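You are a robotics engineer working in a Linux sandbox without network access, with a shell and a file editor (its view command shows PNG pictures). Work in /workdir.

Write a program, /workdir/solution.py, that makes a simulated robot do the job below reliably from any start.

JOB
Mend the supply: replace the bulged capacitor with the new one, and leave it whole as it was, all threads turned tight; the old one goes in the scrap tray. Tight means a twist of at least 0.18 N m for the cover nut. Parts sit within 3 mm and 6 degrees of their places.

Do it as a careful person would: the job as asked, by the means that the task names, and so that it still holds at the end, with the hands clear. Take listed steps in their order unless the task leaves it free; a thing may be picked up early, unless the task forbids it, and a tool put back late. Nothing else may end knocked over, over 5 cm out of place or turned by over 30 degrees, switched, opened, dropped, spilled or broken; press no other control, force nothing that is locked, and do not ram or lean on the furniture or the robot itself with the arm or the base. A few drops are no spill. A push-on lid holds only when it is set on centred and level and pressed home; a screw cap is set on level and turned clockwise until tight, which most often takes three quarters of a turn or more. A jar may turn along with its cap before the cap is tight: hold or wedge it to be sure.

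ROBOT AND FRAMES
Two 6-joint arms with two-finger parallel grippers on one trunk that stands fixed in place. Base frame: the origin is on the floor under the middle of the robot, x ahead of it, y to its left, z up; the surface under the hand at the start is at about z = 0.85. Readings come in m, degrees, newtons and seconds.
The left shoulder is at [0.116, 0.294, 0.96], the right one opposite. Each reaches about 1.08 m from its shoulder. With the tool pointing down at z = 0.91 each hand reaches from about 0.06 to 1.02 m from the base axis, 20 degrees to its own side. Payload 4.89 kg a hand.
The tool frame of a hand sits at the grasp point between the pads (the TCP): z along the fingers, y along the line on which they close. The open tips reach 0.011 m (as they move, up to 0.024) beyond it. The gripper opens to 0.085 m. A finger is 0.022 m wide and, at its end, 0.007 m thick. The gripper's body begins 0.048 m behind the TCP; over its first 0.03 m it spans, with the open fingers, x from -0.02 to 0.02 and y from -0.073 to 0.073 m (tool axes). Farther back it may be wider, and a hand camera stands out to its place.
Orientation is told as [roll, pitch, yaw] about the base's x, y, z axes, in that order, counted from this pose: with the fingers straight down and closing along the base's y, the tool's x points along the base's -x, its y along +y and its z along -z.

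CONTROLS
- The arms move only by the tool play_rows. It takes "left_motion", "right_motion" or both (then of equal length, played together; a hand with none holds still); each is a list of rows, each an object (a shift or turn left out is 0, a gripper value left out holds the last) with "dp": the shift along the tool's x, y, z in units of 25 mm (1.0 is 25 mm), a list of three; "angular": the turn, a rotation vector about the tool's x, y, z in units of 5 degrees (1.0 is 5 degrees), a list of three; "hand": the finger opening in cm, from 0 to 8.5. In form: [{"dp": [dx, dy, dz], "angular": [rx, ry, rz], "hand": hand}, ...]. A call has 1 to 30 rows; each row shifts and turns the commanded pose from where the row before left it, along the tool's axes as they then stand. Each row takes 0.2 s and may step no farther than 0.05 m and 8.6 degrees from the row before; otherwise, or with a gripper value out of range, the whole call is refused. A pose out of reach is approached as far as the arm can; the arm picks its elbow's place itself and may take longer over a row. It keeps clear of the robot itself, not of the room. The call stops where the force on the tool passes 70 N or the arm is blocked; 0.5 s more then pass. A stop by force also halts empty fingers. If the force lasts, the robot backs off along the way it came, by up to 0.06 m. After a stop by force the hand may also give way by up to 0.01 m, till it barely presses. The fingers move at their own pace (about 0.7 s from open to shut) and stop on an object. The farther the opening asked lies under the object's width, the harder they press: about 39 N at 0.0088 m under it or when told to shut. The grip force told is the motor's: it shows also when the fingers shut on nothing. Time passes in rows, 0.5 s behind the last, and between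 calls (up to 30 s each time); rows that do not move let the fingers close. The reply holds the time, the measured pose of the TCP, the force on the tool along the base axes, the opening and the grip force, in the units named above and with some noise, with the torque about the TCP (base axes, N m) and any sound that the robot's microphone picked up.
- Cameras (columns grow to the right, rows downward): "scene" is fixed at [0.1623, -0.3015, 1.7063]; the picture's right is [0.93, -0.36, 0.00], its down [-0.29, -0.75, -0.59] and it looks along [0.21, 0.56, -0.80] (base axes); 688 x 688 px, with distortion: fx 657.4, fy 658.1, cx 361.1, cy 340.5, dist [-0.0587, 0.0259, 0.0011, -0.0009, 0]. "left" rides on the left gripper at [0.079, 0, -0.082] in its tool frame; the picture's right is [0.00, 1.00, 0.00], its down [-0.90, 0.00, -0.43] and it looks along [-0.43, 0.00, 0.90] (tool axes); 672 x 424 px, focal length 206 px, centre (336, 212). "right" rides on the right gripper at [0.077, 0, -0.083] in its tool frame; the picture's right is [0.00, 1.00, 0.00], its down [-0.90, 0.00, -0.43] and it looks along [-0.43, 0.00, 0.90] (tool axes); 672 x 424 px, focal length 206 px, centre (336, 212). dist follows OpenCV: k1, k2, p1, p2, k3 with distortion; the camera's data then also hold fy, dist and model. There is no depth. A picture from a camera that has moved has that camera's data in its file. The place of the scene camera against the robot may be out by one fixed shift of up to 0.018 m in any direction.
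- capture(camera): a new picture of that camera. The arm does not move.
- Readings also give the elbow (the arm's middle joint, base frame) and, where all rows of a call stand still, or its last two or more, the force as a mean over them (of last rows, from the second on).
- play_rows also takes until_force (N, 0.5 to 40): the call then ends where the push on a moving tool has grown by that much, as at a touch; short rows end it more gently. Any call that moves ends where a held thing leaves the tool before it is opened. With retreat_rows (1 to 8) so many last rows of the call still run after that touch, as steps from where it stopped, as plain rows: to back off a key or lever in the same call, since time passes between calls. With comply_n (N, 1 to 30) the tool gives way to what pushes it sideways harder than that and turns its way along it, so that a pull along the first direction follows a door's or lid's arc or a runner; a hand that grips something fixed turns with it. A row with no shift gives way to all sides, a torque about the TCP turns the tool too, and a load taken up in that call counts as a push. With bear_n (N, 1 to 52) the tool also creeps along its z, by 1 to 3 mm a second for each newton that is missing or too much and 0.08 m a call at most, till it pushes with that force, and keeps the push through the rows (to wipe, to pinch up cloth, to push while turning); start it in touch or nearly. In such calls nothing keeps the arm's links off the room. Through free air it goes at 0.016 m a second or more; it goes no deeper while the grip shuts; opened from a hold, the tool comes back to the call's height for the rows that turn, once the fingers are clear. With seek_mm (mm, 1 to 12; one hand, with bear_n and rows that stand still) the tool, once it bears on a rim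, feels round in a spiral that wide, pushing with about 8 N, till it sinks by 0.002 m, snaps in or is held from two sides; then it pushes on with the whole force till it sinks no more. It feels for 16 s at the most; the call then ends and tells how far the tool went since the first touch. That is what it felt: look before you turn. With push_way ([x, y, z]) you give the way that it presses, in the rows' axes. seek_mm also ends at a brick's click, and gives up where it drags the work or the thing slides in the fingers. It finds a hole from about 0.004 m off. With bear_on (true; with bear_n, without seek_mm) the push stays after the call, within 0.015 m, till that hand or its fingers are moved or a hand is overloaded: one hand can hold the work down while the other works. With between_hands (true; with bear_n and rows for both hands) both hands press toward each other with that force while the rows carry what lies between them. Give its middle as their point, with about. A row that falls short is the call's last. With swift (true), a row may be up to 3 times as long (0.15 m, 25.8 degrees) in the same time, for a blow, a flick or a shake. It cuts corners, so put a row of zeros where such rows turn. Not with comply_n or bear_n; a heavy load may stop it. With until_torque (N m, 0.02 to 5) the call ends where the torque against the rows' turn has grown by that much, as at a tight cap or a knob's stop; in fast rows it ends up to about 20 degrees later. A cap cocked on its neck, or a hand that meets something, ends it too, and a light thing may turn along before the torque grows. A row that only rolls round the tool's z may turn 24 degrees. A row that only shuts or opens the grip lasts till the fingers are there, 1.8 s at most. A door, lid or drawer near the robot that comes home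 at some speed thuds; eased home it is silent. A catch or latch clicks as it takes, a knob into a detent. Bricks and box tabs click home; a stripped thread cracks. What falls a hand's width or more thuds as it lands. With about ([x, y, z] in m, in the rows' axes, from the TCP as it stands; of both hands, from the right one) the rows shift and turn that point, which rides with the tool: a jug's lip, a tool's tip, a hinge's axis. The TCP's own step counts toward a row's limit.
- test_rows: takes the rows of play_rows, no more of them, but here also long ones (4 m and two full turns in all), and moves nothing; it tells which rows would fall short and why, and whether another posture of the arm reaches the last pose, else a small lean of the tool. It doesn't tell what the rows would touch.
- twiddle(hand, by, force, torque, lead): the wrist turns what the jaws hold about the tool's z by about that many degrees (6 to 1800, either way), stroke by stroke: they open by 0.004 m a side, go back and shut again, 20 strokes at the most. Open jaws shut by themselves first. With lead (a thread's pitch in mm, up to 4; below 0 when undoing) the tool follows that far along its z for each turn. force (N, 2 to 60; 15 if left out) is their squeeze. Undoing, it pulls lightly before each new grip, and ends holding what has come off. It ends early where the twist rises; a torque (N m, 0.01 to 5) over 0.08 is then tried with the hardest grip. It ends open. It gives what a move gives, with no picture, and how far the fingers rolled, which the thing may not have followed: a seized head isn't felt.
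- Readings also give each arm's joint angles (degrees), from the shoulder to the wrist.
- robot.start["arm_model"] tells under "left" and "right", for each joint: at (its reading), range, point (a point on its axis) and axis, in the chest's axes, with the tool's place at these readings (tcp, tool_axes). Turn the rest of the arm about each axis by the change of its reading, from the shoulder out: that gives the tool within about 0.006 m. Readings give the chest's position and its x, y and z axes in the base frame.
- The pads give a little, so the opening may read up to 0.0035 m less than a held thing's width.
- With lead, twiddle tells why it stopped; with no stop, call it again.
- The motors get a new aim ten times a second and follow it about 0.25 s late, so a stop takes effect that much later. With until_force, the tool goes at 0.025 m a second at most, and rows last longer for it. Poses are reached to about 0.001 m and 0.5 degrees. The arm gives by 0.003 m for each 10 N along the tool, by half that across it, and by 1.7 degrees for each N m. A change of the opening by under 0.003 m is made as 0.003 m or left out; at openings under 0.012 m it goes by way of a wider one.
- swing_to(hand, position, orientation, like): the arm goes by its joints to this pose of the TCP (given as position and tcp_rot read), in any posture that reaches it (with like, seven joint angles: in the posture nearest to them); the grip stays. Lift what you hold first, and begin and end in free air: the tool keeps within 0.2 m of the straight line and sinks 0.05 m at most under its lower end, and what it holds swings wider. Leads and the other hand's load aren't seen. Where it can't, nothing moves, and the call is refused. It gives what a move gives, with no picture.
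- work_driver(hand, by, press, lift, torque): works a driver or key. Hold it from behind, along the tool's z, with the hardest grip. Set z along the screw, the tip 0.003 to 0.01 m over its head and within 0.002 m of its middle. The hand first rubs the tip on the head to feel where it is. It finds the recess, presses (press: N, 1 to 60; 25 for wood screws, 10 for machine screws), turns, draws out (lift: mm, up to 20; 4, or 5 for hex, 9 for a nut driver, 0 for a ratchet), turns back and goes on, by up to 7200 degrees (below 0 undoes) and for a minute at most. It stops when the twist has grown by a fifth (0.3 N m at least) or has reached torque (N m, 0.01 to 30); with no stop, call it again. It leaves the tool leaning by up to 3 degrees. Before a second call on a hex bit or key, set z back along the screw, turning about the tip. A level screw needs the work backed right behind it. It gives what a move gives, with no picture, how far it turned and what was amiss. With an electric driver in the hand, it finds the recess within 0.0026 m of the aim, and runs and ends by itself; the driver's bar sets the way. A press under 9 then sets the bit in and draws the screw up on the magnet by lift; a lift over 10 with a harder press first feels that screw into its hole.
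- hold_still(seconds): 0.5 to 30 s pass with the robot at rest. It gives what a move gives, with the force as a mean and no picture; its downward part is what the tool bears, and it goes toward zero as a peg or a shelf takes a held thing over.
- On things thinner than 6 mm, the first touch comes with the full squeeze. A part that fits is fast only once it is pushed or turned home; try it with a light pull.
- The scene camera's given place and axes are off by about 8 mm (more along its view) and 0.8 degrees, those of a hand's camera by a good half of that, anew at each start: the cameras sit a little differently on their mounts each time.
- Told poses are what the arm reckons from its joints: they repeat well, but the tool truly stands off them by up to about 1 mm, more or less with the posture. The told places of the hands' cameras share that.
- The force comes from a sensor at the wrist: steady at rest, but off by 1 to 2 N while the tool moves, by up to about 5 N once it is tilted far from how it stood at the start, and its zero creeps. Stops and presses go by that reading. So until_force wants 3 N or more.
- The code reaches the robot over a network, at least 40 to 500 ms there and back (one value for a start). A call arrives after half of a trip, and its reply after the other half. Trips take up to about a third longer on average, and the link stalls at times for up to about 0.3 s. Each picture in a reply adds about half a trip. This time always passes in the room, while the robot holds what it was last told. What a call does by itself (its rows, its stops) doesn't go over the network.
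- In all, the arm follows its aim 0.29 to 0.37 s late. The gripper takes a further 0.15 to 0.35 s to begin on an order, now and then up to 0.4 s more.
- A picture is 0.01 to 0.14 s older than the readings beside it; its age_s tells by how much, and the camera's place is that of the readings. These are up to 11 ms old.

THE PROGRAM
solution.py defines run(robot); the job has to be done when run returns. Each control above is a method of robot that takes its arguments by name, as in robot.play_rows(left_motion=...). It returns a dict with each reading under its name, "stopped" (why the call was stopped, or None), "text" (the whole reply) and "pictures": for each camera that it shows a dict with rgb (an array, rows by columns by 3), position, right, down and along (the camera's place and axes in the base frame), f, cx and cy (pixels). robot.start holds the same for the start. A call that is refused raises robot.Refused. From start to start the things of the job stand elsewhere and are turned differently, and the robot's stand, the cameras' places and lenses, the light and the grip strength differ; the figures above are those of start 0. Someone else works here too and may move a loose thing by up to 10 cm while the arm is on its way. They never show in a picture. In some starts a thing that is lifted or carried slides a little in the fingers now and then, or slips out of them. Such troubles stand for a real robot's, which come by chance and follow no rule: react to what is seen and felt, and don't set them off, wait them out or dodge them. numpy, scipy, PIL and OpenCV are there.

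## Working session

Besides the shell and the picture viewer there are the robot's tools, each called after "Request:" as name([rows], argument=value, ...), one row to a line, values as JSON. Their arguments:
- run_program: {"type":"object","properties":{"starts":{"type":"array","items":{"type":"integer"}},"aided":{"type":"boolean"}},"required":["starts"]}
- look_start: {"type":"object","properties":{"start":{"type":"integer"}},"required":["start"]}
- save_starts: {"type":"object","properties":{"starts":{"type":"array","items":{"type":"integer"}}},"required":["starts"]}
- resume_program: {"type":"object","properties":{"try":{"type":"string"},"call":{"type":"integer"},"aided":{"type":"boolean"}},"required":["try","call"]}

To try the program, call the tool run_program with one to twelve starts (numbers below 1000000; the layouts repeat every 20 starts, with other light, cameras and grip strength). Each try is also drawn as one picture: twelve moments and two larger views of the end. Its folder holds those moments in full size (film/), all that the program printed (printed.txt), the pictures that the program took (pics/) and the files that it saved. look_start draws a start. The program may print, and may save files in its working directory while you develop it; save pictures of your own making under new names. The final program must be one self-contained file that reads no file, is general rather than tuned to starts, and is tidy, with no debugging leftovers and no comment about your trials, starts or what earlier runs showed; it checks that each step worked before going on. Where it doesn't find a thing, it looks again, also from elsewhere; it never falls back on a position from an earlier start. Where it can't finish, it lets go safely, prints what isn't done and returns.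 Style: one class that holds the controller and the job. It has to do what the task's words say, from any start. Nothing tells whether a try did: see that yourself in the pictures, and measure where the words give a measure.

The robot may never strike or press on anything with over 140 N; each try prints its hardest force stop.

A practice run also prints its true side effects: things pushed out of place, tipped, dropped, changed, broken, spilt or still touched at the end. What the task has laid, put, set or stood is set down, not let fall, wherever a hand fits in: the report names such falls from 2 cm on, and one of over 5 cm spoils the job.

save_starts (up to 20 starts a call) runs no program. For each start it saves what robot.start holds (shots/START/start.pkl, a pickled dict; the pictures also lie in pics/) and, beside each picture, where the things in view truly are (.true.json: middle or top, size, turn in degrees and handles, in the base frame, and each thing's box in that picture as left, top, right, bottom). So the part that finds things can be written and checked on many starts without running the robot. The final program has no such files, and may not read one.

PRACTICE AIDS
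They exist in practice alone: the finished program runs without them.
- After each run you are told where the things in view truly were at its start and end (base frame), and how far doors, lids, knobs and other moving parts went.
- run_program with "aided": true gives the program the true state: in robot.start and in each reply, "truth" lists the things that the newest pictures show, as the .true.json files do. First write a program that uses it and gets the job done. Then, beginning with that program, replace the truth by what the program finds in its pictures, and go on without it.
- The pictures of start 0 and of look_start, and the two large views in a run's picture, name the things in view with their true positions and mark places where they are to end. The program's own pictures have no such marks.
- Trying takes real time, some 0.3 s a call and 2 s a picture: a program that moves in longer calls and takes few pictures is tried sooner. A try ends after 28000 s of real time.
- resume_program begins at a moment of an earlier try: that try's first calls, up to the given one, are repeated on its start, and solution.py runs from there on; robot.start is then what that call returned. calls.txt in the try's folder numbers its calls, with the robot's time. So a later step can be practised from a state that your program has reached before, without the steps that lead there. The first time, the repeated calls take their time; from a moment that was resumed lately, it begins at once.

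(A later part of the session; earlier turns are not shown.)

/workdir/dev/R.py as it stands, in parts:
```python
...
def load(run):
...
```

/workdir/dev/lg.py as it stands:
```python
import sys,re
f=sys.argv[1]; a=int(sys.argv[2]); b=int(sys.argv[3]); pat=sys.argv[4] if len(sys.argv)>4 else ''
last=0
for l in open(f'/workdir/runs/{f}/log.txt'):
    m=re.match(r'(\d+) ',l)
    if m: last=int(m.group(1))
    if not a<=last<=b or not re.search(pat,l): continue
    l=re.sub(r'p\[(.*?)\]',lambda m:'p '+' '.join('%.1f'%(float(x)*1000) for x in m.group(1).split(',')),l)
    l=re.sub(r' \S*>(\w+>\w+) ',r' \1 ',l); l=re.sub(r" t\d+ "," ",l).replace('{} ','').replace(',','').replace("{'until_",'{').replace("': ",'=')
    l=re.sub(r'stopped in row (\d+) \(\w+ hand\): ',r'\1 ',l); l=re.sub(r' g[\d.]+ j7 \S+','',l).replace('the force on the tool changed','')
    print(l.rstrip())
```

```bash
cd /workdir/dev; for r in 019_start21 019_start22 019_start27 019_start34; do echo $r; python3 lg.py $r 0 9999 'tighten.*(STOP)|NOTE (tight|torq)' | cut -c1-150; done; cat R.py; grep -n "def tighten" -A22 p4_old.txt
```

```text
019_start21
289 r tighten>twist {torque=0.1} p 415.7 41.9 946.0 r[0.0 0.0 32.7] F[1.1 -0.5 0.3] M[0.06 0.18 -0.2] w0.0257 STOP 8 the torque grew by the amount
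NOTE torque 0.2 0.4122
290 r tighten>twist {torque=0.08000000000000002} p 415.7 41.9 946.0 r[0.0 0.0 33.3] F[-1.2 -0.4 0.5] M[0.33 0.01 -0.22] w0.0257 STOP 2 the torque grew
NOTE torque 0.22 0.4105
291 r tighten>twist {torque=0.060000000000000026} p 415.7 41.9 946.0 r[0.0 0.0 33.0] F[-1.2 1.2 0.4] M[0.09 -0.12 -0.24] w0.0257 STOP 2 the torque gre
NOTE torque 0.24 0.4097
292 r tighten>twist {torque=0.040000000000000036} p 415.7 41.9 946.0 r[0.0 0.0 32.7] F[-0.2 0.8 1.0] M[-0.14 -0.15 -0.21] w0.0257 STOP 2 the torque gr
NOTE torque 0.21 0.4088
293 r tighten>twist {torque=0.07000000000000003} p 415.7 41.9 946.0 r[0.0 0.0 32.4] F[-0.4 0.6 0.1] M[-0.27 -0.15 -0.24] w0.0257 STOP 2 the torque gre
NOTE torque 0.24 0.408
294 r tighten>twist {torque=0.040000000000000036} p 415.6 41.9 946.0 r[0.0 0.0 32.0] F[-0.4 -0.4 1.5] M[-0.01 0.09 -0.26] w0.0257 STOP 2 the torque gr
NOTE torque 0.26 0.4069
337 r tighten>twist {torque=0.1} p 416.2 -121.8 946.6 r[0.0 -0.2 25.6] F[0.0 -0.4 1.1] M[0.2 0.06 -0.1] w0.0257 STOP 7 the torque grew by the amount
NOTE torque 0.1 0.4325
338 r tighten>twist {torque=0.18000000000000002} p 416.2 -121.8 946.5 r[0.0 -0.2 19.4] F[-0.8 1.0 0.1] M[0.03 -0.23 -0.15] w0.0257 STOP 3 the torque g
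NOTE torque 0.15 0.4155
339 r tighten>twist {torque=0.13000000000000003} p 416.2 -121.8 946.5 r[0.0 -0.2 18.7] F[-0.3 0.6 0.5] M[0.02 -0.23 -0.15] w0.0257 STOP 3 the torque g
NOTE torque 0.15 0.4133
340 r tighten>twist {torque=0.13000000000000003} p 416.2 -121.8 946.4 r[0.0 -0.2 17.7] F[-0.6 -1.1 1.6] M[0.12 0.15 -0.18] w0.0257 STOP 3 the torque g
NOTE torque 0.18 0.4105
341 r tighten>twist {torque=0.10000000000000003} p 416.2 -121.8 946.4 r[0.0 -0.2 17.4] F[-1.2 -0.6 0.4] M[0.33 -0.12 -0.15] w0.0257 STOP 2 the torque 
NOTE torque 0.15 0.4097
342 r tighten>twist {torque=0.13000000000000003} p 416.2 -121.8 946.3 r[-0.1 -0.2 16.9] F[-1.1 -0.4 0.4] M[0.34 -0.11 -0.14] w0.0257 STOP 2 the torque
NOTE torque 0.14 0.4083
343 r tighten>twist {torque=0.14} p 416.2 -121.8 946.3 r[0.0 -0.2 16.1] F[-0.9 -1.8 0.3] M[0.08 -0.11 -0.18] w0.0257 STOP 3 the torque grew by the amo
NOTE torque 0.18 0.4061
344 r tighten>twist {torque=0.10000000000000003} p 416.2 -121.8 946.3 r[0.0 -0.2 15.6] F[-0.4 0.5 0.3] M[0.2 -0.06 -0.14] w0.0257 STOP 2 the torque gr
NOTE torque 0.14 0.4047
345 r tighten>twist {torque=0.14} p 416.2 -121.8 946.2 r[0.0 -0.2 15.2] F[0.4 -0.3 0.2] M[-0.12 0.01 -0.18] w0.0257 STOP 2 the torque grew by the amou
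NOTE torque 0.18 0.4036
346 r tighten>twist {torque=0.10000000000000003} p 416.2 -121.8 946.2 r[0.0 -0.2 14.3] F[-0.9 -0.3 0.2] M[0.32 -0.01 -0.19] w0.0257 STOP 2 the torque 
NOTE torque 0.19 0.4011
347 r tighten>twist {torque=0.09000000000000002} p 416.2 -121.8 946.1 r[0.0 -0.2 13.9] F[-0.8 -1.5 2.0] M[0.13 0.05 -0.21] w0.0257 STOP 2 the torque g
NOTE torque 0.21 0.4002
348 r tighten>twist {torque=0.07000000000000003} p 416.2 -121.8 946.1 r[0.0 -0.2 13.4] F[-0.5 -0.8 1.3] M[0.45 0.02 -0.18] w0.0257 STOP 2 the torque g
NOTE torque 0.18 0.3988
349 r tighten>twist {torque=0.10000000000000003} p 416.2 -121.8 946.1 r[0.0 -0.2 12.9] F[-0.7 -0.2 0.6] M[0.33 -0.01 -0.18] w0.0257 STOP 2 the torque 
NOTE torque 0.18 0.3975
350 r tighten>twist {torque=0.10000000000000003} p 416.3 -121.9 946.0 r[0.1 -0.2 12.5] F[-1.0 -0.6 0.9] M[0.13 -0.05 -0.21] w0.0257 STOP 2 the torque 
NOTE torque 0.21 0.3961
351 r tighten>twist {torque=0.07000000000000003} p 416.3 -121.8 946.0 r[0.0 -0.2 12.0] F[-0.9 -0.1 1.2] M[-0.28 -0.12 -0.2] w0.0257 STOP 2 the torque 
NOTE torque 0.2 0.3947
352 r tighten>twist {torque=0.08000000000000002} p 416.3 -121.9 946.0 r[0.0 -0.2 11.6] F[-0.5 1.2 0.1] M[0.1 -0.12 -0.2] w0.0257 STOP 2 the torque gre
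NOTE torque 0.2 0.3938
353 r tighten>twist {torque=0.08000000000000002} p 416.3 -121.8 946.0 r[0.0 -0.2 11.3] F[0.2 0.7 0.5] M[-0.2 -0.19 -0.14] w0.0257 STOP 2 the torque gr
NOTE torque 0.14 0.393
354 r tighten>twist {torque=0.14} p 416.3 -121.9 945.9 r[0.0 -0.2 10.8] F[0.6 -0.6 0.8] M[-0.12 0.15 -0.2] w0.0257 STOP 2 the torque grew by the amoun
NOTE torque 0.2 0.3916
355 r tighten>twist {torque=0.08000000000000002} p 416.3 -121.9 945.9 r[0.0 -0.2 10.4] F[-0.6 0.4 0.5] M[0.17 -0.09 -0.22] w0.0257 STOP 2 the torque g
NOTE torque 0.22 0.3905
356 r tighten>twist {torque=0.060000000000000026} p 416.3 -121.9 945.9 r[0.0 -0.2 10.3] F[-0.2 0.8 1.0] M[-0.26 -0.2 -0.15] w0.0257 STOP 2 the torque 
NOTE torque 0.15 0.39
357 r tighten>twist {torque=0.13000000000000003} p 416.3 -121.9 945.9 r[0.1 -0.2 9.9] F[0.2 1.1 0.4] M[-0.36 -0.08 -0.19] w0.0252 STOP 2 the torque gr
NOTE torque 0.19 0.3888
358 r tighten>twist {torque=0.09000000000000002} p 416.3 -121.9 945.8 r[0.0 -0.2 9.6] F[0.6 0.3 1.3] M[-0.21 -0.03 -0.22] w0.0252 STOP 2 the torque gr
NOTE torque 0.22 0.388
359 r tighten>twist {torque=0.060000000000000026} p 416.3 -121.9 945.8 r[0.0 -0.2 9.2] F[-1.0 -1.0 1.2] M[0.37 0.04 -0.21] w0.0252 STOP 2 the torque g
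NOTE torque 0.21 0.3869
360 r tighten>twist {torque=0.07000000000000003} p 416.3 -121.9 945.8 r[0.0 -0.2 8.7] F[-0.5 0.7 -0.2] M[-0.12 -0.17 -0.21] w0.0252 STOP 2 the torque 
NOTE torque 0.21 0.3855
361 r tighten>twist {torque=0.07000000000000003} p 416.3 -121.9 945.7 r[0.0 -0.2 8.2] F[-1.3 -2.4 1.9] M[0.46 0.03 -0.22] w0.0252 STOP 2 the torque gr
NOTE torque 0.22 0.3841
362 r tighten>twist {torque=0.060000000000000026} p 416.3 -121.9 945.7 r[0.0 -0.2 7.8] F[-0.6 -0.1 0.6] M[0.36 -0.11 -0.12] w0.0252 STOP 2 the torque 
NOTE torque 0.12 0.383
363 r tighten>twist {torque=0.16000000000000003} p 416.3 -121.9 945.7 r[0.0 -0.2 7.3] F[-0.8 -0.1 0.5] M[0.39 -0.1 -0.16] w0.0252 STOP 2 the torque gr
NOTE torque 0.16 0.3816
364 r tighten>twist {torque=0.12000000000000002} p 416.2 -121.9 945.7 r[0.0 -0.2 6.6] F[-1.4 -0.9 2.0] M[0.09 -0.01 -0.24] w0.0252 STOP 2 the torque g
NOTE torque 0.24 0.3797
365 r tighten>twist {torque=0.040000000000000036} p 416.2 -121.9 945.6 r[0.0 -0.2 6.3] F[0.3 -0.3 0.1] M[0.41 0.11 -0.24] w0.0252 STOP 2 the torque gr
NOTE torque 0.24 0.3788
366 r tighten>twist {torque=0.040000000000000036} p 416.2 -121.9 945.6 r[0.0 -0.2 6.0] F[-0.3 0.3 0.4] M[0.21 -0.03 -0.26] w0.0252 STOP 2 the torque g
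NOTE torque 0.26 0.378
019_start22
262 r tighten>twist {torque=0.1} p 415.5 141.8 946.7 r[-0.1 0.1 58.0] F[-1.6 0.7 1.2] M[-0.05 0.07 -0.13] w0.0257 STOP 7 the torque grew by the amount
NOTE torque 0.13 0.4597
263 r tighten>twist {torque=0.15000000000000002} p 415.5 141.8 946.6 r[-0.1 0.1 57.5] F[-0.6 0.4 0.9] M[-0.12 -0.08 -0.12] w0.0257 STOP 3 the torque g
NOTE torque 0.12 0.4586
264 r tighten>twist {torque=0.16000000000000003} p 415.5 141.8 946.6 r[-0.1 0.1 55.7] F[-1.0 -0.1 1.3] M[-0.03 -0.06 -0.16] w0.0257 STOP 3 the torque 
NOTE torque 0.16 0.4533
265 r tighten>twist {torque=0.12000000000000002} p 415.5 141.8 946.6 r[-0.1 0.0 55.1] F[-1.7 -0.4 2.0] M[-0.06 -0.11 -0.16] w0.0257 STOP 2 the torque 
NOTE torque 0.16 0.4516
266 r tighten>twist {torque=0.12000000000000002} p 415.5 141.8 946.6 r[-0.1 0.0 54.4] F[-1.2 -0.1 2.0] M[-0.1 -0.04 -0.13] w0.0257 STOP 2 the torque g
NOTE torque 0.13 0.4497
267 r tighten>twist {torque=0.15000000000000002} p 415.5 141.8 946.6 r[-0.1 0.0 53.4] F[-1.0 -0.4 1.5] M[-0.1 0.03 -0.18] w0.0257 STOP 3 the torque gr
NOTE torque 0.18 0.4469
268 r tighten>twist {torque=0.10000000000000003} p 415.5 141.8 946.6 r[-0.1 0.0 53.2] F[-1.4 0.3 1.6] M[-0.1 0.02 -0.18] w0.0257 STOP 2 the torque gre
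NOTE torque 0.18 0.4466
269 r tighten>twist {torque=0.10000000000000003} p 415.5 141.8 946.5 r[-0.1 0.0 52.6] F[-1.4 -0.2 2.0] M[-0.05 0.01 -0.2] w0.0257 STOP 2 the torque gr
NOTE torque 0.2 0.445
270 r tighten>twist {torque=0.08000000000000002} p 415.5 141.8 946.5 r[-0.1 0.0 52.5] F[-0.4 0.8 0.7] M[0.0 -0.21 -0.17] w0.0257 STOP 2 the torque gre
NOTE torque 0.17 0.4444
271 r tighten>twist {torque=0.11000000000000001} p 415.5 141.8 946.5 r[-0.1 0.0 52.0] F[0.9 0.4 1.5] M[-0.08 0.14 -0.2] w0.0257 STOP 2 the torque grew
NOTE torque 0.2 0.443
272 r tighten>twist {torque=0.08000000000000002} p 415.5 141.8 946.5 r[-0.1 0.0 51.8] F[0.4 -0.3 1.2] M[0.12 0.01 -0.21] w0.0257 STOP 2 the torque gre
NOTE torque 0.21 0.4427
273 r tighten>twist {torque=0.07000000000000003} p 415.5 141.8 946.5 r[0.0 0.1 51.7] F[-0.1 0.9 0.8] M[-0.23 0.07 -0.18] w0.0257 STOP 2 the torque gre
NOTE torque 0.18 0.4422
274 r tighten>twist {torque=0.10000000000000003} p 415.5 141.8 946.5 r[0.0 0.0 51.2] F[-0.6 -0.3 0.7] M[0.0 0.05 -0.21] w0.0257 STOP 2 the torque grew
NOTE torque 0.21 0.4411
275 r tighten>twist {torque=0.07000000000000003} p 415.5 141.8 946.4 r[0.0 0.0 50.9] F[-0.1 -0.8 1.3] M[0.02 0.06 -0.21] w0.0257 STOP 2 the torque gre
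NOTE torque 0.21 0.44
276 r tighten>twist {torque=0.07000000000000003} p 415.5 141.8 946.4 r[0.0 0.0 50.5] F[-0.7 0.8 0.8] M[0.0 -0.26 -0.15] w0.0257 STOP 2 the torque grew
NOTE torque 0.15 0.4391
277 r tighten>twist {torque=0.13000000000000003} p 415.5 141.8 946.4 r[0.0 0.0 50.0] F[-1.0 -1.0 2.0] M[0.18 0.17 -0.22] w0.0257 STOP 2 the torque gre
NOTE torque 0.22 0.4375
278 r tighten>twist {torque=0.060000000000000026} p 415.5 141.8 946.4 r[0.0 0.0 49.6] F[-0.2 1.5 0.8] M[-0.13 -0.21 -0.16] w0.0257 STOP 2 the torque g
NOTE torque 0.16 0.4363
279 r tighten>twist {torque=0.12000000000000002} p 415.5 141.8 946.4 r[0.0 0.0 49.1] F[-0.7 0.4 0.8] M[0.03 -0.14 -0.23] w0.0257 STOP 2 the torque gre
NOTE torque 0.23 0.435
280 r tighten>twist {torque=0.05000000000000002} p 415.5 141.8 946.3 r[0.0 0.0 48.8] F[0.4 -0.2 0.6] M[0.21 0.09 -0.22] w0.0257 STOP 2 the torque grew
NOTE torque 0.22 0.4341
281 r tighten>twist {torque=0.060000000000000026} p 415.5 141.8 946.3 r[0.0 0.0 48.4] F[0.7 0.8 1.4] M[-0.07 -0.01 -0.22] w0.0257 STOP 2 the torque gr
NOTE torque 0.22 0.433
282 r tighten>twist {torque=0.060000000000000026} p 415.5 141.8 946.3 r[0.0 0.0 48.1] F[-0.9 -0.6 1.9] M[0.13 0.11 -0.22] w0.0257 STOP 2 the torque gr
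NOTE torque 0.22 0.4322
283 r tighten>twist {torque=0.060000000000000026} p 415.5 141.8 946.3 r[0.0 0.0 47.6] F[-0.4 0.2 1.4] M[-0.08 -0.04 -0.26] w0.0257 STOP 2 the torque g
NOTE torque 0.26 0.4308
329 r tighten>twist {torque=0.1} p 416.7 -21.3 946.2 r[0.2 -0.3 32.1] F[-1.4 0.5 0.6] M[0.19 0.02 -0.13] w0.026 STOP 7 the torque grew by the amount
NOTE torque 0.13 -0.375
330 r tighten>twist {torque=0.15000000000000002} p 416.7 -21.3 946.1 r[0.1 -0.3 30.6] F[-1.0 0.3 0.7] M[0.24 0.05 -0.09] w0.026 STOP 3 the torque grew
NOTE torque 0.09 -0.3795
331 r tighten>twist {torque=0.19000000000000003} p 416.8 -21.3 946.1 r[0.0 -0.3 27.0] F[-1.0 0.8 0.9] M[-0.08 -0.25 -0.14] w0.026 STOP 3 the torque gr
NOTE torque 0.14 -0.3892
332 r tighten>twist {torque=0.14} p 416.8 -21.3 946.1 r[0.0 -0.3 26.5] F[-0.4 0.8 0.3] M[-0.23 -0.19 -0.16] w0.026 STOP 2 the torque grew by the amoun
NOTE torque 0.16 -0.3909
333 r tighten>twist {torque=0.12000000000000002} p 416.8 -21.3 946.1 r[0.0 -0.3 25.9] F[-0.3 1.1 0.9] M[-0.34 -0.13 -0.15] w0.026 STOP 2 the torque gr
NOTE torque 0.15 -0.3925
334 r tighten>twist {torque=0.13000000000000003} p 416.8 -21.3 946.0 r[0.0 -0.3 25.4] F[-0.5 -0.3 0.3] M[0.27 0.08 -0.16] w0.026 STOP 2 the torque gre
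NOTE torque 0.16 -0.3939
335 r tighten>twist {torque=0.12000000000000002} p 416.8 -21.3 946.0 r[0.0 -0.3 24.9] F[-1.1 -0.1 0.6] M[0.24 -0.02 -0.14] w0.026 STOP 2 the torque gr
NOTE torque 0.14 -0.3953
336 r tighten>twist {torque=0.14} p 416.7 -21.3 946.0 r[-0.1 -0.3 24.4] F[-0.7 -0.5 1.2] M[0.18 0.05 -0.18] w0.026 STOP 2 the torque grew by the amoun
NOTE torque 0.18 -0.397
337 r tighten>twist {torque=0.10000000000000003} p 416.7 -21.3 946.0 r[-0.1 -0.3 23.9] F[-0.2 -0.8 1.7] M[0.17 0.18 -0.21] w0.026 STOP 2 the torque gr
NOTE torque 0.21 -0.3984
338 r tighten>twist {torque=0.07000000000000003} p 416.7 -21.3 945.9 r[-0.1 -0.3 23.4] F[-0.6 1.6 0.5] M[-0.03 -0.12 -0.23] w0.026 STOP 2 the torque g
NOTE torque 0.23 -0.3995
339 r tighten>twist {torque=0.05000000000000002} p 416.7 -21.3 945.9 r[-0.1 -0.4 23.3] F[-1.0 -0.6 1.4] M[0.05 0.05 -0.21] w0.026 STOP 2 the torque gr
NOTE torque 0.21 -0.3998
340 r tighten>twist {torque=0.07000000000000003} p 416.7 -21.3 945.9 r[-0.1 -0.4 22.9] F[-1.2 0.7 0.6] M[0.17 -0.07 -0.23] w0.026 STOP 2 the torque gr
NOTE torque 0.23 -0.4012
341 r tighten>twist {torque=0.05000000000000002} p 416.7 -21.3 945.9 r[-0.1 -0.4 22.6] F[-0.4 -0.6 0.4] M[0.31 0.02 -0.21] w0.026 STOP 2 the torque gr
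NOTE torque 0.21 -0.402
342 r tighten>twist {torque=0.07000000000000003} p 416.7 -21.4 945.8 r[-0.1 -0.4 22.5] F[0.3 1.3 0.4] M[-0.31 -0.09 -0.2] w0.026 STOP 2 the torque gre
NOTE torque 0.2 -0.4023
343 r tighten>twist {torque=0.08000000000000002} p 416.7 -21.3 945.8 r[-0.1 -0.4 22.4] F[-0.4 -0.2 1.3] M[-0.19 -0.09 -0.24] w0.026 STOP 2 the torque 
NOTE torque 0.24 -0.4025
344 r tighten>twist {torque=0.040000000000000036} p 416.7 -21.3 945.8 r[-0.1 -0.4 22.3] F[-0.4 -0.5 1.4] M[-0.06 0.08 -0.21] w0.026 STOP 2 the torque 
NOTE torque 0.21 -0.4028
345 r tighten>twist {torque=0.07000000000000003} p 416.7 -21.4 945.8 r[-0.1 -0.4 22.1] F[0.0 -0.5 0.5] M[0.23 0.16 -0.15] w0.026 STOP 2 the torque gre
NOTE torque 0.15 -0.4034
346 r tighten>twist {torque=0.13000000000000003} p 416.7 -21.4 945.7 r[-0.1 -0.4 21.6] F[-0.9 -0.1 1.6] M[0.04 0.0 -0.23] w0.0257 STOP 2 the torque gr
NOTE torque 0.23 -0.4048
347 r tighten>twist {torque=0.05000000000000002} p 416.7 -21.4 945.7 r[-0.1 -0.5 21.4] F[-0.4 1.2 0.5] M[-0.13 -0.21 -0.16] w0.0257 STOP 2 the torque 
NOTE torque 0.16 -0.4053
348 r tighten>twist {torque=0.12000000000000002} p 416.7 -21.4 945.7 r[-0.1 -0.5 20.9] F[-0.3 -0.1 0.9] M[-0.19 -0.1 -0.22] w0.0257 STOP 2 the torque 
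NOTE torque 0.22 -0.4067
349 r tighten>twist {torque=0.060000000000000026} p 416.7 -21.4 945.7 r[-0.1 -0.5 20.4] F[0.0 -0.1 1.3] M[-0.17 -0.04 -0.17] w0.0257 STOP 2 the torque
NOTE torque 0.17 -0.4081
350 r tighten>twist {torque=0.11000000000000001} p 416.8 -21.4 945.7 r[-0.1 -0.5 19.8] F[0.3 0.3 0.0] M[-0.23 -0.08 -0.16] w0.0257 STOP 2 the torque g
NOTE torque 0.16 -0.4095
351 r tighten>twist {torque=0.12000000000000002} p 416.8 -21.4 945.7 r[-0.1 -0.5 19.3] F[-0.4 -0.4 0.8] M[0.25 0.09 -0.19] w0.0257 STOP 2 the torque g
NOTE torque 0.19 -0.4112
352 r tighten>twist {torque=0.09000000000000002} p 416.8 -21.4 945.7 r[-0.1 -0.5 18.8] F[0.2 1.6 0.4] M[-0.17 -0.17 -0.17] w0.0257 STOP 2 the torque g
NOTE torque 0.17 -0.4125
353 r tighten>twist {torque=0.11000000000000001} p 416.8 -21.4 945.7 r[0.0 -0.5 18.4] F[-0.4 -1.2 1.6] M[0.07 0.17 -0.22] w0.0257 STOP 2 the torque gr
NOTE torque 0.22 -0.4137
354 r tighten>twist {torque=0.060000000000000026} p 416.7 -21.5 945.5 r[-0.1 -0.5 18.2] F[-1.1 -0.8 0.7] M[0.29 0.04 -0.17] w0.0257 STOP 2 the torque 
NOTE torque 0.17 -0.4139
355 r tighten>twist {torque=0.11000000000000001} p 416.7 -21.5 945.5 r[0.0 -0.6 17.8] F[-0.2 0.7 0.5] M[-0.24 -0.13 -0.2] w0.0257 STOP 2 the torque gr
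NOTE torque 0.2 -0.415
356 r tighten>twist {torque=0.08000000000000002} p 416.7 -21.5 945.5 r[0.0 -0.6 17.7] F[-0.2 1.1 0.8] M[0.04 -0.07 -0.15] w0.0257 STOP 2 the torque gr
< truncated lines 174-270 >
...M[-0.13 -0.09 -0.22] w0.0255 STOP 2 the torque 
NOTE torque 0.22 0.4047
368 r tighten>twist {torque=0.060000000000000026} p 366.7 -71.2 945.6 r[0.0 -0.2 22.5] F[-0.2 1.0 0.2] M[-0.23 -0.12 -0.19] w0.0255 STOP 2 the torque 
NOTE torque 0.19 0.4036
369 r tighten>twist {torque=0.09000000000000002} p 366.7 -71.2 945.6 r[0.0 -0.1 22.2] F[0.0 0.6 0.1] M[0.16 0.02 -0.21] w0.0255 STOP 2 the torque grew
NOTE torque 0.21 0.4027
370 r tighten>twist {torque=0.07000000000000003} p 366.7 -71.2 945.5 r[0.0 -0.1 21.8] F[-0.2 1.9 0.0] M[-0.17 -0.09 -0.22] w0.0255 STOP 2 the torque g
NOTE torque 0.22 0.4016
371 r tighten>twist {torque=0.060000000000000026} p 366.7 -71.3 945.5 r[0.0 -0.1 21.6] F[0.0 0.7 -1.0] M[-0.13 -0.06 -0.19] w0.0255 STOP 2 the torque 
NOTE torque 0.19 0.4008
372 r tighten>twist {torque=0.09000000000000002} p 366.7 -71.3 945.5 r[0.0 -0.1 21.1] F[-0.1 0.8 -0.3] M[-0.2 -0.07 -0.24] w0.0255 STOP 2 the torque g
NOTE torque 0.24 0.3994
373 r tighten>twist {torque=0.040000000000000036} p 366.7 -71.3 945.5 r[0.0 -0.2 20.6] F[-0.5 -1.0 1.5] M[0.02 0.02 -0.24] w0.0255 STOP 2 the torque g
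NOTE torque 0.24 0.398
374 r tighten>twist {torque=0.040000000000000036} p 366.7 -71.3 945.5 r[0.0 -0.2 20.2] F[-0.6 1.3 -0.8] M[-0.22 -0.17 -0.21] w0.0255 STOP 2 the torque
NOTE torque 0.21 0.3972
375 r tighten>twist {torque=0.07000000000000003} p 366.8 -71.2 945.7 r[0.0 -0.2 19.8] F[0.2 1.0 -0.5] M[0.14 0.07 -0.23] w0.0255 STOP 2 the torque gre
NOTE torque 0.23 0.3961
376 r tighten>twist {torque=0.05000000000000002} p 366.8 -71.2 945.7 r[0.0 -0.2 19.6] F[0.4 0.3 0.4] M[-0.2 0.03 -0.24] w0.0255 STOP 2 the torque grew
NOTE torque 0.24 0.3952
377 r tighten>twist {torque=0.040000000000000036} p 366.8 -71.2 945.7 r[0.0 -0.2 19.1] F[0.1 -0.3 0.6] M[0.27 0.08 -0.25] w0.0255 STOP 2 the torque gr
NOTE torque 0.25 0.3938
019_start34
324 r tighten>twist {torque=0.1} p 466.4 42.3 946.4 r[0.2 0.3 52.0] F[-1.0 1.2 0.1] M[-0.2 -0.07 -0.13] w0.0255 STOP 7 the torque grew by the amount
NOTE torque 0.13 0.4708
325 r tighten>twist {torque=0.15000000000000002} p 466.4 42.3 946.4 r[0.2 0.2 49.6] F[0.6 0.8 -0.6] M[-0.09 -0.01 -0.14] w0.0255 STOP 3 the torque gre
NOTE torque 0.14 0.4638
326 r tighten>twist {torque=0.14} p 466.4 42.3 946.4 r[0.1 0.2 48.6] F[-1.9 0.5 0.9] M[-0.07 0.02 -0.14] w0.0255 STOP 2 the torque grew by the amount
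NOTE torque 0.14 0.4611
327 r tighten>twist {torque=0.14} p 466.4 42.3 946.4 r[0.1 0.2 47.5] F[1.1 0.7 -0.3] M[0.05 0.05 -0.17] w0.0255 STOP 2 the torque grew by the amount
NOTE torque 0.17 0.458
328 r tighten>twist {torque=0.11000000000000001} p 466.4 42.3 946.4 r[0.0 0.2 47.0] F[-0.5 -0.3 0.5] M[0.02 0.05 -0.19] w0.0255 STOP 2 the torque grew
NOTE torque 0.19 0.4566
329 r tighten>twist {torque=0.09000000000000002} p 466.4 42.3 946.4 r[0.0 0.2 46.4] F[-0.3 0.7 -0.2] M[-0.06 0.07 -0.19] w0.0255 STOP 2 the torque gre
NOTE torque 0.19 0.455
330 r tighten>twist {torque=0.09000000000000002} p 466.4 42.4 946.3 r[0.0 0.2 45.9] F[-1.0 1.5 0.3] M[-0.18 -0.31 -0.11] w0.0255 STOP 2 the torque gre
NOTE torque 0.11 0.4536
331 r tighten>twist {torque=0.17000000000000004} p 466.4 42.3 946.3 r[-0.1 0.2 44.8] F[0.4 0.9 -0.3] M[-0.22 -0.08 -0.18] w0.0255 STOP 3 the torque gr
NOTE torque 0.18 0.4502
332 r tighten>twist {torque=0.10000000000000003} p 466.4 42.3 946.3 r[0.0 0.2 44.2] F[-1.0 1.2 -0.4] M[-0.04 -0.16 -0.15] w0.0255 STOP 2 the torque gr
NOTE torque 0.15 0.4488
333 r tighten>twist {torque=0.13000000000000003} p 466.4 42.3 946.3 r[0.0 0.2 43.6] F[-0.6 1.5 -0.6] M[-0.22 -0.37 -0.19] w0.0255 STOP 2 the torque gr
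NOTE torque 0.19 0.4472
334 r tighten>twist {torque=0.09000000000000002} p 466.4 42.3 946.2 r[-0.1 0.2 43.0] F[-0.2 0.6 -0.4] M[0.04 -0.16 -0.2] w0.0255 STOP 2 the torque gre
NOTE torque 0.2 0.4452
335 r tighten>twist {torque=0.08000000000000002} p 466.5 42.3 946.2 r[0.0 0.2 42.5] F[-0.6 0.4 -0.2] M[0.18 0.02 -0.2] w0.0255 STOP 2 the torque grew 
NOTE torque 0.2 0.4441
336 r tighten>twist {torque=0.08000000000000002} p 466.5 42.3 946.2 r[-0.1 0.2 42.2] F[-1.5 1.2 -0.4] M[-0.01 -0.21 -0.17] w0.0255 STOP 2 the torque g
NOTE torque 0.17 0.4433
337 r tighten>twist {torque=0.11000000000000001} p 466.5 42.3 946.2 r[-0.1 0.2 41.6] F[-1.7 -0.5 0.6] M[0.12 -0.02 -0.2] w0.0255 STOP 2 the torque gre
NOTE torque 0.2 0.4416
338 r tighten>twist {torque=0.08000000000000002} p 466.5 42.3 946.2 r[-0.1 0.2 41.0] F[0.0 1.6 -0.2] M[-0.11 0.03 -0.22] w0.0255 STOP 2 the torque gre
NOTE torque 0.22 0.44
339 r tighten>twist {torque=0.060000000000000026} p 466.5 42.3 946.1 r[-0.1 0.2 40.9] F[-0.1 -0.9 0.4] M[0.14 0.12 -0.22] w0.0255 STOP 2 the torque gr
NOTE torque 0.22 0.4397
340 r tighten>twist {torque=0.060000000000000026} p 466.5 42.3 946.1 r[-0.1 0.1 40.8] F[-1.0 0.4 0.0] M[0.1 0.02 -0.19] w0.0255 STOP 2 the torque grew
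NOTE torque 0.19 0.4391
341 r tighten>twist {torque=0.09000000000000002} p 466.5 42.3 946.1 r[-0.1 0.1 40.7] F[0.2 1.8 -0.1] M[-0.31 -0.22 -0.16] w0.0255 STOP 2 the torque gr
NOTE torque 0.16 0.4388
342 r tighten>twist {torque=0.12000000000000002} p 466.5 42.3 946.1 r[-0.1 0.1 40.2] F[-1.1 -0.4 0.6] M[-0.04 -0.02 -0.24] w0.0255 STOP 2 the torque g
NOTE torque 0.24 0.4375
343 r tighten>twist {torque=0.040000000000000036} p 466.5 42.3 946.1 r[-0.2 0.1 39.8] F[0.3 -0.3 0.2] M[-0.06 0.14 -0.24] w0.0255 STOP 2 the torque gr
NOTE torque 0.24 0.4363
344 r tighten>twist {torque=0.040000000000000036} p 466.5 42.3 946.0 r[-0.2 0.1 39.4] F[-0.9 1.4 -0.2] M[-0.25 -0.33 -0.13] w0.0255 STOP 2 the torque 
NOTE torque 0.13 0.4352
345 r tighten>twist {torque=0.15000000000000002} p 466.5 42.3 946.0 r[-0.2 0.1 39.0] F[-0.4 0.7 0.0] M[-0.09 -0.06 -0.24] w0.0255 STOP 2 the torque gr
NOTE torque 0.24 0.4341
346 r tighten>twist {torque=0.040000000000000036} p 466.5 42.3 946.0 r[-0.1 0.1 38.5] F[-0.8 2.4 -0.5] M[-0.27 -0.23 -0.15] w0.0255 STOP 2 the torque 
NOTE torque 0.15 0.433
347 r tighten>twist {torque=0.13000000000000003} p 466.5 42.3 946.0 r[-0.1 0.1 38.2] F[-0.3 -0.1 0.0] M[-0.04 0.06 -0.26] w0.0255 STOP 2 the torque gr
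NOTE torque 0.26 0.4319
447 r tighten>twist {torque=0.1} p 465.7 -122.2 946.1 r[-0.1 -0.2 17.2] F[0.0 1.0 -0.4] M[-0.3 0.0 -0.11] w0.0255 STOP 8 the torque grew by the amount
NOTE torque 0.11 -0.3823
448 r tighten>twist {torque=0.17000000000000004} p 465.7 -122.2 946.1 r[-0.1 -0.2 11.0] F[-0.1 1.5 -0.2] M[-0.37 -0.04 -0.12] w0.0255 STOP 3 the torqu
NOTE torque 0.12 -0.3995
449 r tighten>twist {torque=0.16000000000000003} p 465.7 -122.2 946.1 r[-0.1 -0.2 10.3] F[-0.6 1.1 -0.5] M[0.06 -0.11 -0.13] w0.0255 STOP 2 the torque
NOTE torque 0.13 -0.4014
450 r tighten>twist {torque=0.15000000000000002} p 465.7 -122.2 946.0 r[-0.1 -0.2 9.2] F[-0.8 0.1 0.4] M[-0.23 -0.09 -0.17] w0.0255 STOP 3 the torque 
NOTE torque 0.17 -0.4045
451 r tighten>twist {torque=0.11000000000000001} p 465.7 -122.2 946.0 r[-0.1 -0.2 8.7] F[-0.3 0.2 0.0] M[0.14 0.1 -0.17] w0.0255 STOP 2 the torque gre
NOTE torque 0.17 -0.4059
452 r tighten>twist {torque=0.11000000000000001} p 465.7 -122.2 945.9 r[-0.1 -0.2 8.3] F[-0.9 0.7 -0.9] M[0.24 -0.03 -0.13] w0.0255 STOP 2 the torque 
NOTE torque 0.13 -0.407
453 r tighten>twist {torque=0.15000000000000002} p 465.7 -122.2 945.9 r[-0.1 -0.2 7.6] F[-0.7 0.6 0.5] M[0.24 0.0 -0.13] w0.0255 STOP 2 the torque gre
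NOTE torque 0.13 -0.4089
454 r tighten>twist {torque=0.15000000000000002} p 465.7 -122.2 945.9 r[0.0 -0.2 7.1] F[-0.8 0.2 0.7] M[-0.23 -0.07 -0.18] w0.0255 STOP 2 the torque g
NOTE torque 0.18 -0.4103
455 r tighten>twist {torque=0.10000000000000003} p 465.7 -122.2 945.8 r[0.0 -0.2 6.5] F[-0.5 1.7 -0.4] M[0.03 -0.06 -0.13] w0.0255 STOP 2 the torque g
NOTE torque 0.13 -0.412
456 r tighten>twist {torque=0.15000000000000002} p 465.7 -122.2 945.8 r[0.0 -0.2 6.0] F[-0.4 1.4 -0.2] M[0.0 -0.04 -0.11] w0.0255 STOP 2 the torque gr
NOTE torque 0.11 -0.4134
457 r tighten>twist {torque=0.17000000000000004} p 465.7 -122.2 945.8 r[0.0 -0.2 5.1] F[-0.5 0.9 0.6] M[-0.34 -0.07 -0.21] w0.0252 STOP 2 the torque g
NOTE torque 0.21 -0.4159
458 r tighten>twist {torque=0.07000000000000003} p 465.7 -122.1 945.8 r[0.0 -0.2 5.1] F[0.1 0.1 -1.1] M[0.21 0.07 -0.16] w0.0252 STOP 2 the torque gre
NOTE torque 0.16 -0.4159
459 r tighten>twist {torque=0.12000000000000002} p 465.7 -122.1 945.8 r[0.0 -0.2 4.8] F[-0.1 2.1 -0.4] M[-0.2 -0.06 -0.06] w0.0252 STOP 2 the torque g
NOTE torque 0.06 -0.4167
460 r tighten>twist {torque=0.22000000000000003} p 465.7 -122.1 945.7 r[0.0 -0.2 3.3] F[-0.8 -0.2 0.4] M[0.15 -0.01 -0.21] w0.0252 STOP 3 the torque g
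NOTE torque 0.21 -0.4209
461 r tighten>twist {torque=0.07000000000000003} p 465.7 -122.1 945.7 r[0.0 -0.2 2.8] F[0.1 1.1 -0.4] M[0.13 0.06 -0.16] w0.0252 STOP 2 the torque gre
NOTE torque 0.16 -0.4223
462 r tighten>twist {torque=0.12000000000000002} p 465.7 -122.1 945.6 r[0.0 -0.2 2.4] F[-0.6 0.4 -0.7] M[0.14 0.01 -0.21] w0.0252 STOP 2 the torque gr
NOTE torque 0.21 -0.4234
463 r tighten>twist {torque=0.07000000000000003} p 465.6 -122.1 945.6 r[0.0 -0.2 2.0] F[-0.3 1.8 0.4] M[-0.41 -0.1 -0.17] w0.0252 STOP 2 the torque gr
NOTE torque 0.17 -0.4245
464 r tighten>twist {torque=0.11000000000000001} p 465.6 -122.1 945.6 r[0.0 -0.2 1.5] F[-0.8 0.0 0.8] M[0.14 0.01 -0.23] w0.0252 STOP 2 the torque gre
NOTE torque 0.23 -0.4259
465 r tighten>twist {torque=0.05000000000000002} p 465.6 -122.1 945.5 r[0.0 -0.2 1.6] F[-0.2 1.2 -1.2] M[0.18 -0.04 -0.15] w0.0252 STOP 2 the torque g
NOTE torque 0.15 -0.4262
466 r tighten>twist {torque=0.13000000000000003} p 465.6 -122.1 945.5 r[0.0 -0.2 1.0] F[-0.2 0.8 0.1] M[-0.39 0.0 -0.2] w0.0252 STOP 2 the torque grew
NOTE torque 0.2 -0.4278
467 r tighten>twist {torque=0.08000000000000002} p 465.6 -122.1 945.4 r[0.0 -0.2 0.5] F[-0.1 0.9 -0.4] M[0.15 -0.03 -0.17] w0.0252 STOP 2 the torque g
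NOTE torque 0.17 -0.4292
468 r tighten>twist {torque=0.11000000000000001} p 465.7 -122.1 945.4 r[0.0 -0.2 0.5] F[-0.4 1.7 -0.1] M[-0.18 -0.14 -0.14] w0.0252 STOP 2 the torque 
NOTE torque 0.14 -0.4292
469 r tighten>twist {torque=0.14} p 465.7 -122.1 945.4 r[0.0 -0.3 0.1] F[-0.9 0.8 -0.1] M[-0.38 -0.14 -0.17] w0.0252 STOP 2 the torque grew by the amo
NOTE torque 0.17 -0.4303
470 r tighten>twist {torque=0.11000000000000001} p 465.7 -122.1 945.3 r[0.0 -0.3 -0.4] F[0.3 1.7 -1.0] M[-0.08 -0.01 -0.19] w0.0255 STOP 2 the torque 
NOTE torque 0.19 -0.4317
471 r tighten>twist {torque=0.09000000000000002} p 465.7 -122.1 945.3 r[0.0 -0.2 -0.5] F[-1.1 0.4 -0.3] M[0.2 -0.01 -0.15] w0.0255 STOP 2 the torque g
NOTE torque 0.15 -0.432
472 r tighten>twist {torque=0.13000000000000003} p 465.6 -122.0 944.9 r[0.0 -0.3 -1.0] F[0.3 2.2 -0.9] M[-0.23 -0.06 -0.2] w0.0255 STOP 2 the torque g
NOTE torque 0.2 -0.4334
473 r tighten>twist {torque=0.08000000000000002} p 465.6 -122.0 944.9 r[0.0 -0.3 -1.5] F[-0.2 1.0 -0.9] M[0.09 -0.04 -0.15] w0.0255 STOP 2 the torque 
NOTE torque 0.15 -0.4348
474 r tighten>twist {torque=0.13000000000000003} p 465.6 -122.0 944.9 r[0.0 -0.3 -1.8] F[-0.2 2.0 -0.4] M[-0.44 -0.06 -0.18] w0.0255 STOP 2 the torque
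NOTE torque 0.18 -0.4356
475 r tighten>twist {torque=0.10000000000000003} p 465.6 -122.0 944.8 r[0.0 -0.3 -2.1] F[-0.9 0.7 0.5] M[0.05 -0.04 -0.23] w0.0255 STOP 2 the torque g
NOTE torque 0.23 -0.4364
476 r tighten>twist {torque=0.05000000000000002} p 465.6 -122.0 944.8 r[0.0 -0.3 -2.5] F[0.4 1.3 -0.1] M[-0.03 0.04 -0.17] w0.0255 STOP 2 the torque g
NOTE torque 0.17 -0.4375
477 r tighten>twist {torque=0.11000000000000001} p 465.6 -122.0 944.8 r[-0.1 -0.3 -3.0] F[0.5 1.0 -0.2] M[0.05 0.03 -0.23] w0.0255 STOP 2 the torque g
NOTE torque 0.23 -0.4392
478 r tighten>twist {torque=0.05000000000000002} p 465.6 -122.0 944.8 r[-0.1 -0.3 -3.4] F[-0.8 1.0 -0.6] M[-0.31 -0.13 -0.19] w0.0255 STOP 2 the torqu
NOTE torque 0.19 -0.4403
479 r tighten>twist {torque=0.09000000000000002} p 465.6 -122.0 944.7 r[-0.1 -0.3 -3.7] F[-1.8 0.2 1.5] M[0.04 -0.06 -0.26] w0.0255 STOP 2 the torque 
NOTE torque 0.26 -0.4409
import glob, json, time, pickle, sys, os, re
os.chdir('/workdir/dev')
exec(''.join(open(f).read() for f in ('p1_head.py','p2_motion.py','p3_vision.py','p4_job.py')))
import v0
from PIL import Image
np.set_printoptions(precision=2,suppress=True,linewidth=200)
def load(run):
    d=pickle.load(open(f'../runs/{run}/rec.pkl','rb')); s=int(run.split('start')[1])
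    st=pickle.load(open(f'../shots/{s%20}/start.pkl','rb'))
    m=Mender(SimpleNamespace(start=st)); m.__dict__.update(d['m']); m.truth0=d['truth']; m.rec=d['rec']
    fs=[f for f in sorted(glob.glob(f'../runs/{run}/pics/*.png'),key=lambda f:int(os.path.basename(f).split('_')[0])) if not os.path.basename(f).startswith('000')]
    caps=[r for r in d['rec'] if r['name']=='capture']
    assert len(fs)==len(caps),(len(fs),len(caps))
    P=[SimpleNamespace(n=r['n'],where=r['where'],hand=r['hand'],file=f,truth=r['o'].get('truth')) for r,f in zip(caps,fs)]
    return m,P
def view(m,p): return m.make_view(p.hand,v0.load(p.file))
def toolat(m,n,h):
    r=[r for r in m.rec if r['n']<=n and r['name']!='capture'][-1]; m.state.update(r['o']); return m.tool(h)
def crop(v,uv,half=45,s=4,draw=()):
    u,w=int(uv[0]),int(uv[1]); im=cv2.copyMakeBorder(v.rgb,half,half,half,half,0)[w:w+2*half,u:u+2*half]
    im=cv2.resize(im,None,fx=s,fy=s,interpolation=cv2.INTER_CUBIC)
    for pts,col in draw:
        for q in (np.atleast_2d(pts)-[u-half,w-half]+.5)*s: cv2.circle(im,(int(q[0]),int(q[1])),1,col,-1)
    return im
def tile(ims,cols,out='m2.png',labels=None):
    ims=[np.ascontiguousarray(i) for i in ims]
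    if labels:
        for i,l in zip(ims,labels): cv2.putText(i,str(l),(3,12),0,.42,(255,0,255),1)
    while len(ims)%cols: ims.append(ims[0]*0)
    Image.fromarray(np.vstack([np.hstack(ims[i:i+cols]) for i in range(0,len(ims),cols)]).astype(np.uint8)).save(out)
def show6(T): return np.r_[T[:3,3]*1e3,Rotation.from_matrix(T[:3,:3]).as_rotvec(degrees=True)]
144:    def tighten(self, seat):
145-        hand = "right"
146-        for stroke in range(1, 15):
147-            stopped = self.twist(288, until_torque=0.1)
148-            while stopped:
149-                torque = abs(self.state[hand + "_moment"][2])
150-                if torque >= 0.25:
151-                    return
152-                left = self.wrist(hand, seat, yaw_and_lean(self.aim[hand])[0]) + 165
153-                stopped = left > 6 and self.twist(min(left, 60), rate=3, until_torque=max(0.28 - torque, 0.04))
154-            self.regrip(seat + max(0.004 - 0.8 * stroke * NUT_PITCH, 0) * UP, 144)
155-        raise RuntimeError("a nut does not get tight")
156-
157-    # The cover
158-
159-    def grip_cover(self, pose):
160-        """Come down round the cover with open fingers; gives the label's pose as seen from there."""
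161-        hand = "right"
162-        grip = tool_pose(pose[:3, 3] + 0.001 * UP, self.easy_yaw(hand, pose[:3, 3], bearing(pose[:3, 1])))
163-        self.travel(hand, raised(grip, 0.035), opening=0.068)
164-        if self.feel(hand, grip, step=0.003):
165-            raise RuntimeError("something is in the way of the cover")
166-        view = self.look(hand)
```

```bash
cd /workdir/dev; python3 - <<'E'
import pickle
d=pickle.load(open('../runs/023_start24/rec.pkl','rb'))
for r in d['rec']:
    if 255<=r['n']<=305:
        o=r['o']
        nuts=[(t['name'],t.get('middle'),t.get('turn')) for t in (o.get('truth') or []) if 'nut' in t['name']] if r['n']!=255 else o.get('truth')[:2]
        print(r['n'],o.get('right_tcp_rot'),o.get('right_moment'),nuts if r['n'] in(255,256,300) else '')
print([r for r in d['rec'] if r['n']==261][0]['o']['text'])
E
```

```text
255 [0.0, -0.3, -176.7] [-0.01, 0.0, 0.0] [{'name': 'capacitor cover', 'centre': [0.416, -0.04, 0.908], 'size': [0.194, 0.044, 0.024], 'yaw': -90.0, 'tilt': 0, 'foot_top_z': [0.896, 0.92]}, {'name': 'smoothing capacitor', 'centre': [0.416, 0.006, 0.89], 'size': [0.025, 0.025, 0.047], 'yaw': -90.0, 'tilt': 0, 'foot_top_z': [0.866, 0.913]}]
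256 [-0.2, -0.2, -176.8] [0.08, -0.02, -0.01] [('cover nut', None, None), ('cover nut', None, None)]
257 [0.2, -0.4, 47.6] [0.15, -0.03, -0.1] 
258 [0.1, -0.3, 50.1] [0.22, 0.08, -0.02] 
259 [0.1, -0.3, 50.1] [-0.06, -0.24, 0.02] 
260 [0.1, -0.3, 41.4] [0.05, 0.08, -0.22] 
261 [0.1, -0.3, 41.7] [0.08, 0.08, -0.11] 
262 [0.1, -0.3, 41.8] [0.1, 0.11, -0.09] 
263 [0.0, -0.3, 30.2] [0.12, -0.01, 0.25] 
264 [0.0, -0.3, 29.9] [-0.12, 0.06, 0.04] 
265 [0.0, -0.3, 29.8] [0.27, 0.06, 0.03] 
266 [0.1, -0.3, 27.5] [0.0, -0.03, -0.39] 
267 [0.0, -0.4, 28.4] [-0.25, -0.01, -0.16] 
268 [0.1, -0.3, 28.5] [-0.3, -0.16, -0.03] 
269 [0.0, -0.3, 17.0] [0.13, -0.08, 0.25] 
270 [0.0, -0.3, 16.6] [-0.19, -0.09, 0.14] 
271 [0.0, -0.3, 16.5] [-0.19, -0.09, 0.07] 
272 [0.0, -0.4, 5.2] [-0.19, 0.0, 0.28] 
273 [0.0, -0.3, 4.8] [-0.31, -0.05, 0.18] 
274 [0.0, -0.3, 4.8] [0.24, -0.1, 0.08] 
275 [0.3, -0.1, -6.8] [-0.14, -0.06, 0.35] 
276 [0.2, -0.1, -7.2] [-0.32, 0.07, 0.05] 
277 [0.2, -0.1, -7.3] [0.19, -0.11, 0.05] 
278 [0.1, -0.1, -8.3] [-0.34, -0.04, -0.32] 
279 [0.1, -0.1, -7.8] [-0.35, 0.03, -0.17] 
280 [0.1, -0.1, -7.7] [0.05, -0.02, -0.15] 
281 [0.1, -0.2, -18.9] [0.11, -0.14, 0.32] 
282 [0.1, -0.1, -19.3] [-0.32, 0.02, 0.12] 
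283 [0.0, -0.1, -19.3] [-0.33, 0.07, 0.07] 
284 [0.0, -0.2, -31.1] [-0.19, -0.02, 0.24] 
285 [0.0, -0.1, -31.3] [0.05, -0.11, 0.04] 
286 [0.0, -0.1, -31.4] [-0.34, 0.07, 0.0] 
287 [0.0, -0.1, -32.8] [-0.22, 0.03, -0.33] 
288 [0.0, -0.1, -32.3] [0.19, -0.22, -0.12] 
289 [0.0, -0.1, -32.2] [0.16, -0.22, -0.09] 
290 [0.0, -0.1, -43.2] [-0.16, 0.01, 0.41] 
291 [0.0, -0.1, -43.7] [-0.16, 0.08, 0.22] 
292 [0.0, -0.1, -43.8] [-0.11, -0.02, 0.11] 
293 [0.0, -0.1, -55.5] [-0.01, -0.03, 0.29] 
294 [0.0, -0.1, -55.8] [0.23, -0.22, 0.05] 
295 [0.0, -0.1, -55.9] [-0.1, 0.0, 0.01] 
296 [0.0, -0.1, -58.2] [-0.05, -0.02, -0.33] 
297 [-0.1, -0.2, -57.6] [-0.21, 0.01, -0.12] 
298 [0.0, -0.2, -57.5] [0.21, -0.16, -0.03] 
299 [0.0, -0.2, -68.6] [0.0, -0.12, 0.38] 
300 [0.0, -0.1, -68.9] [-0.15, -0.07, 0.16] [('cover nut', None, None), ('cover nut', None, None)]
301 [0.0, -0.1, -69.0] [0.02, -0.2, 0.12] 
302 [0.0, -0.1, -80.7] [-0.04, -0.1, 0.24] 
303 [0.0, -0.1, -81.0] [0.09, -0.09, 0.07] 
304 [0.0, -0.1, -81.1] [0.12, -0.01, 0.04] 
305 [0.0, -0.1, -82.3] [-0.06, 0.04, -0.4] 
time_s: 563.2
left_position: [0.448, 0.479, 1.1506]
left_tcp_rot: [0.2, 0.2, 0.0]
left_force: [0.6, -0.2, 0.0]
left_mean force: [0.52, 0.13, -0.08]
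left_moment: [0.03, 0.08, -0.02]
left_grip_width: 0.0853
left_gripper_force: 0.0
left_joint angles: [-28.4, -16.6, 0.0, 102.9, 86.2, 90.3, -28.5]
left_elbow: [-0.0429, 0.3559, 1.3671]
right_position: [0.4158, 0.0415, 0.9458]
right_tcp_rot: [0.1, -0.3, 41.7]
right_force: [-1.7, -1.9, 0.5]
right_mean force: [-1.28, -0.75, 0.29]
right_moment: [0.08, 0.08, -0.11]
right_grip_width: 0.0255
right_gripper_force: 38.0
right_joint angles: [39.1, 16.1, 0.0, 101.4, 117.8, 89.9, -2.7]
right_elbow: [0.1468, -0.3401, 1.3679]
chest position: [-0.0001, -0.0, 0.9602]
chest axes: [[1.0, 0.0, 0.0], [0.0, 1.0, 0.0], [0.0, 0.0, 1.0]]
```

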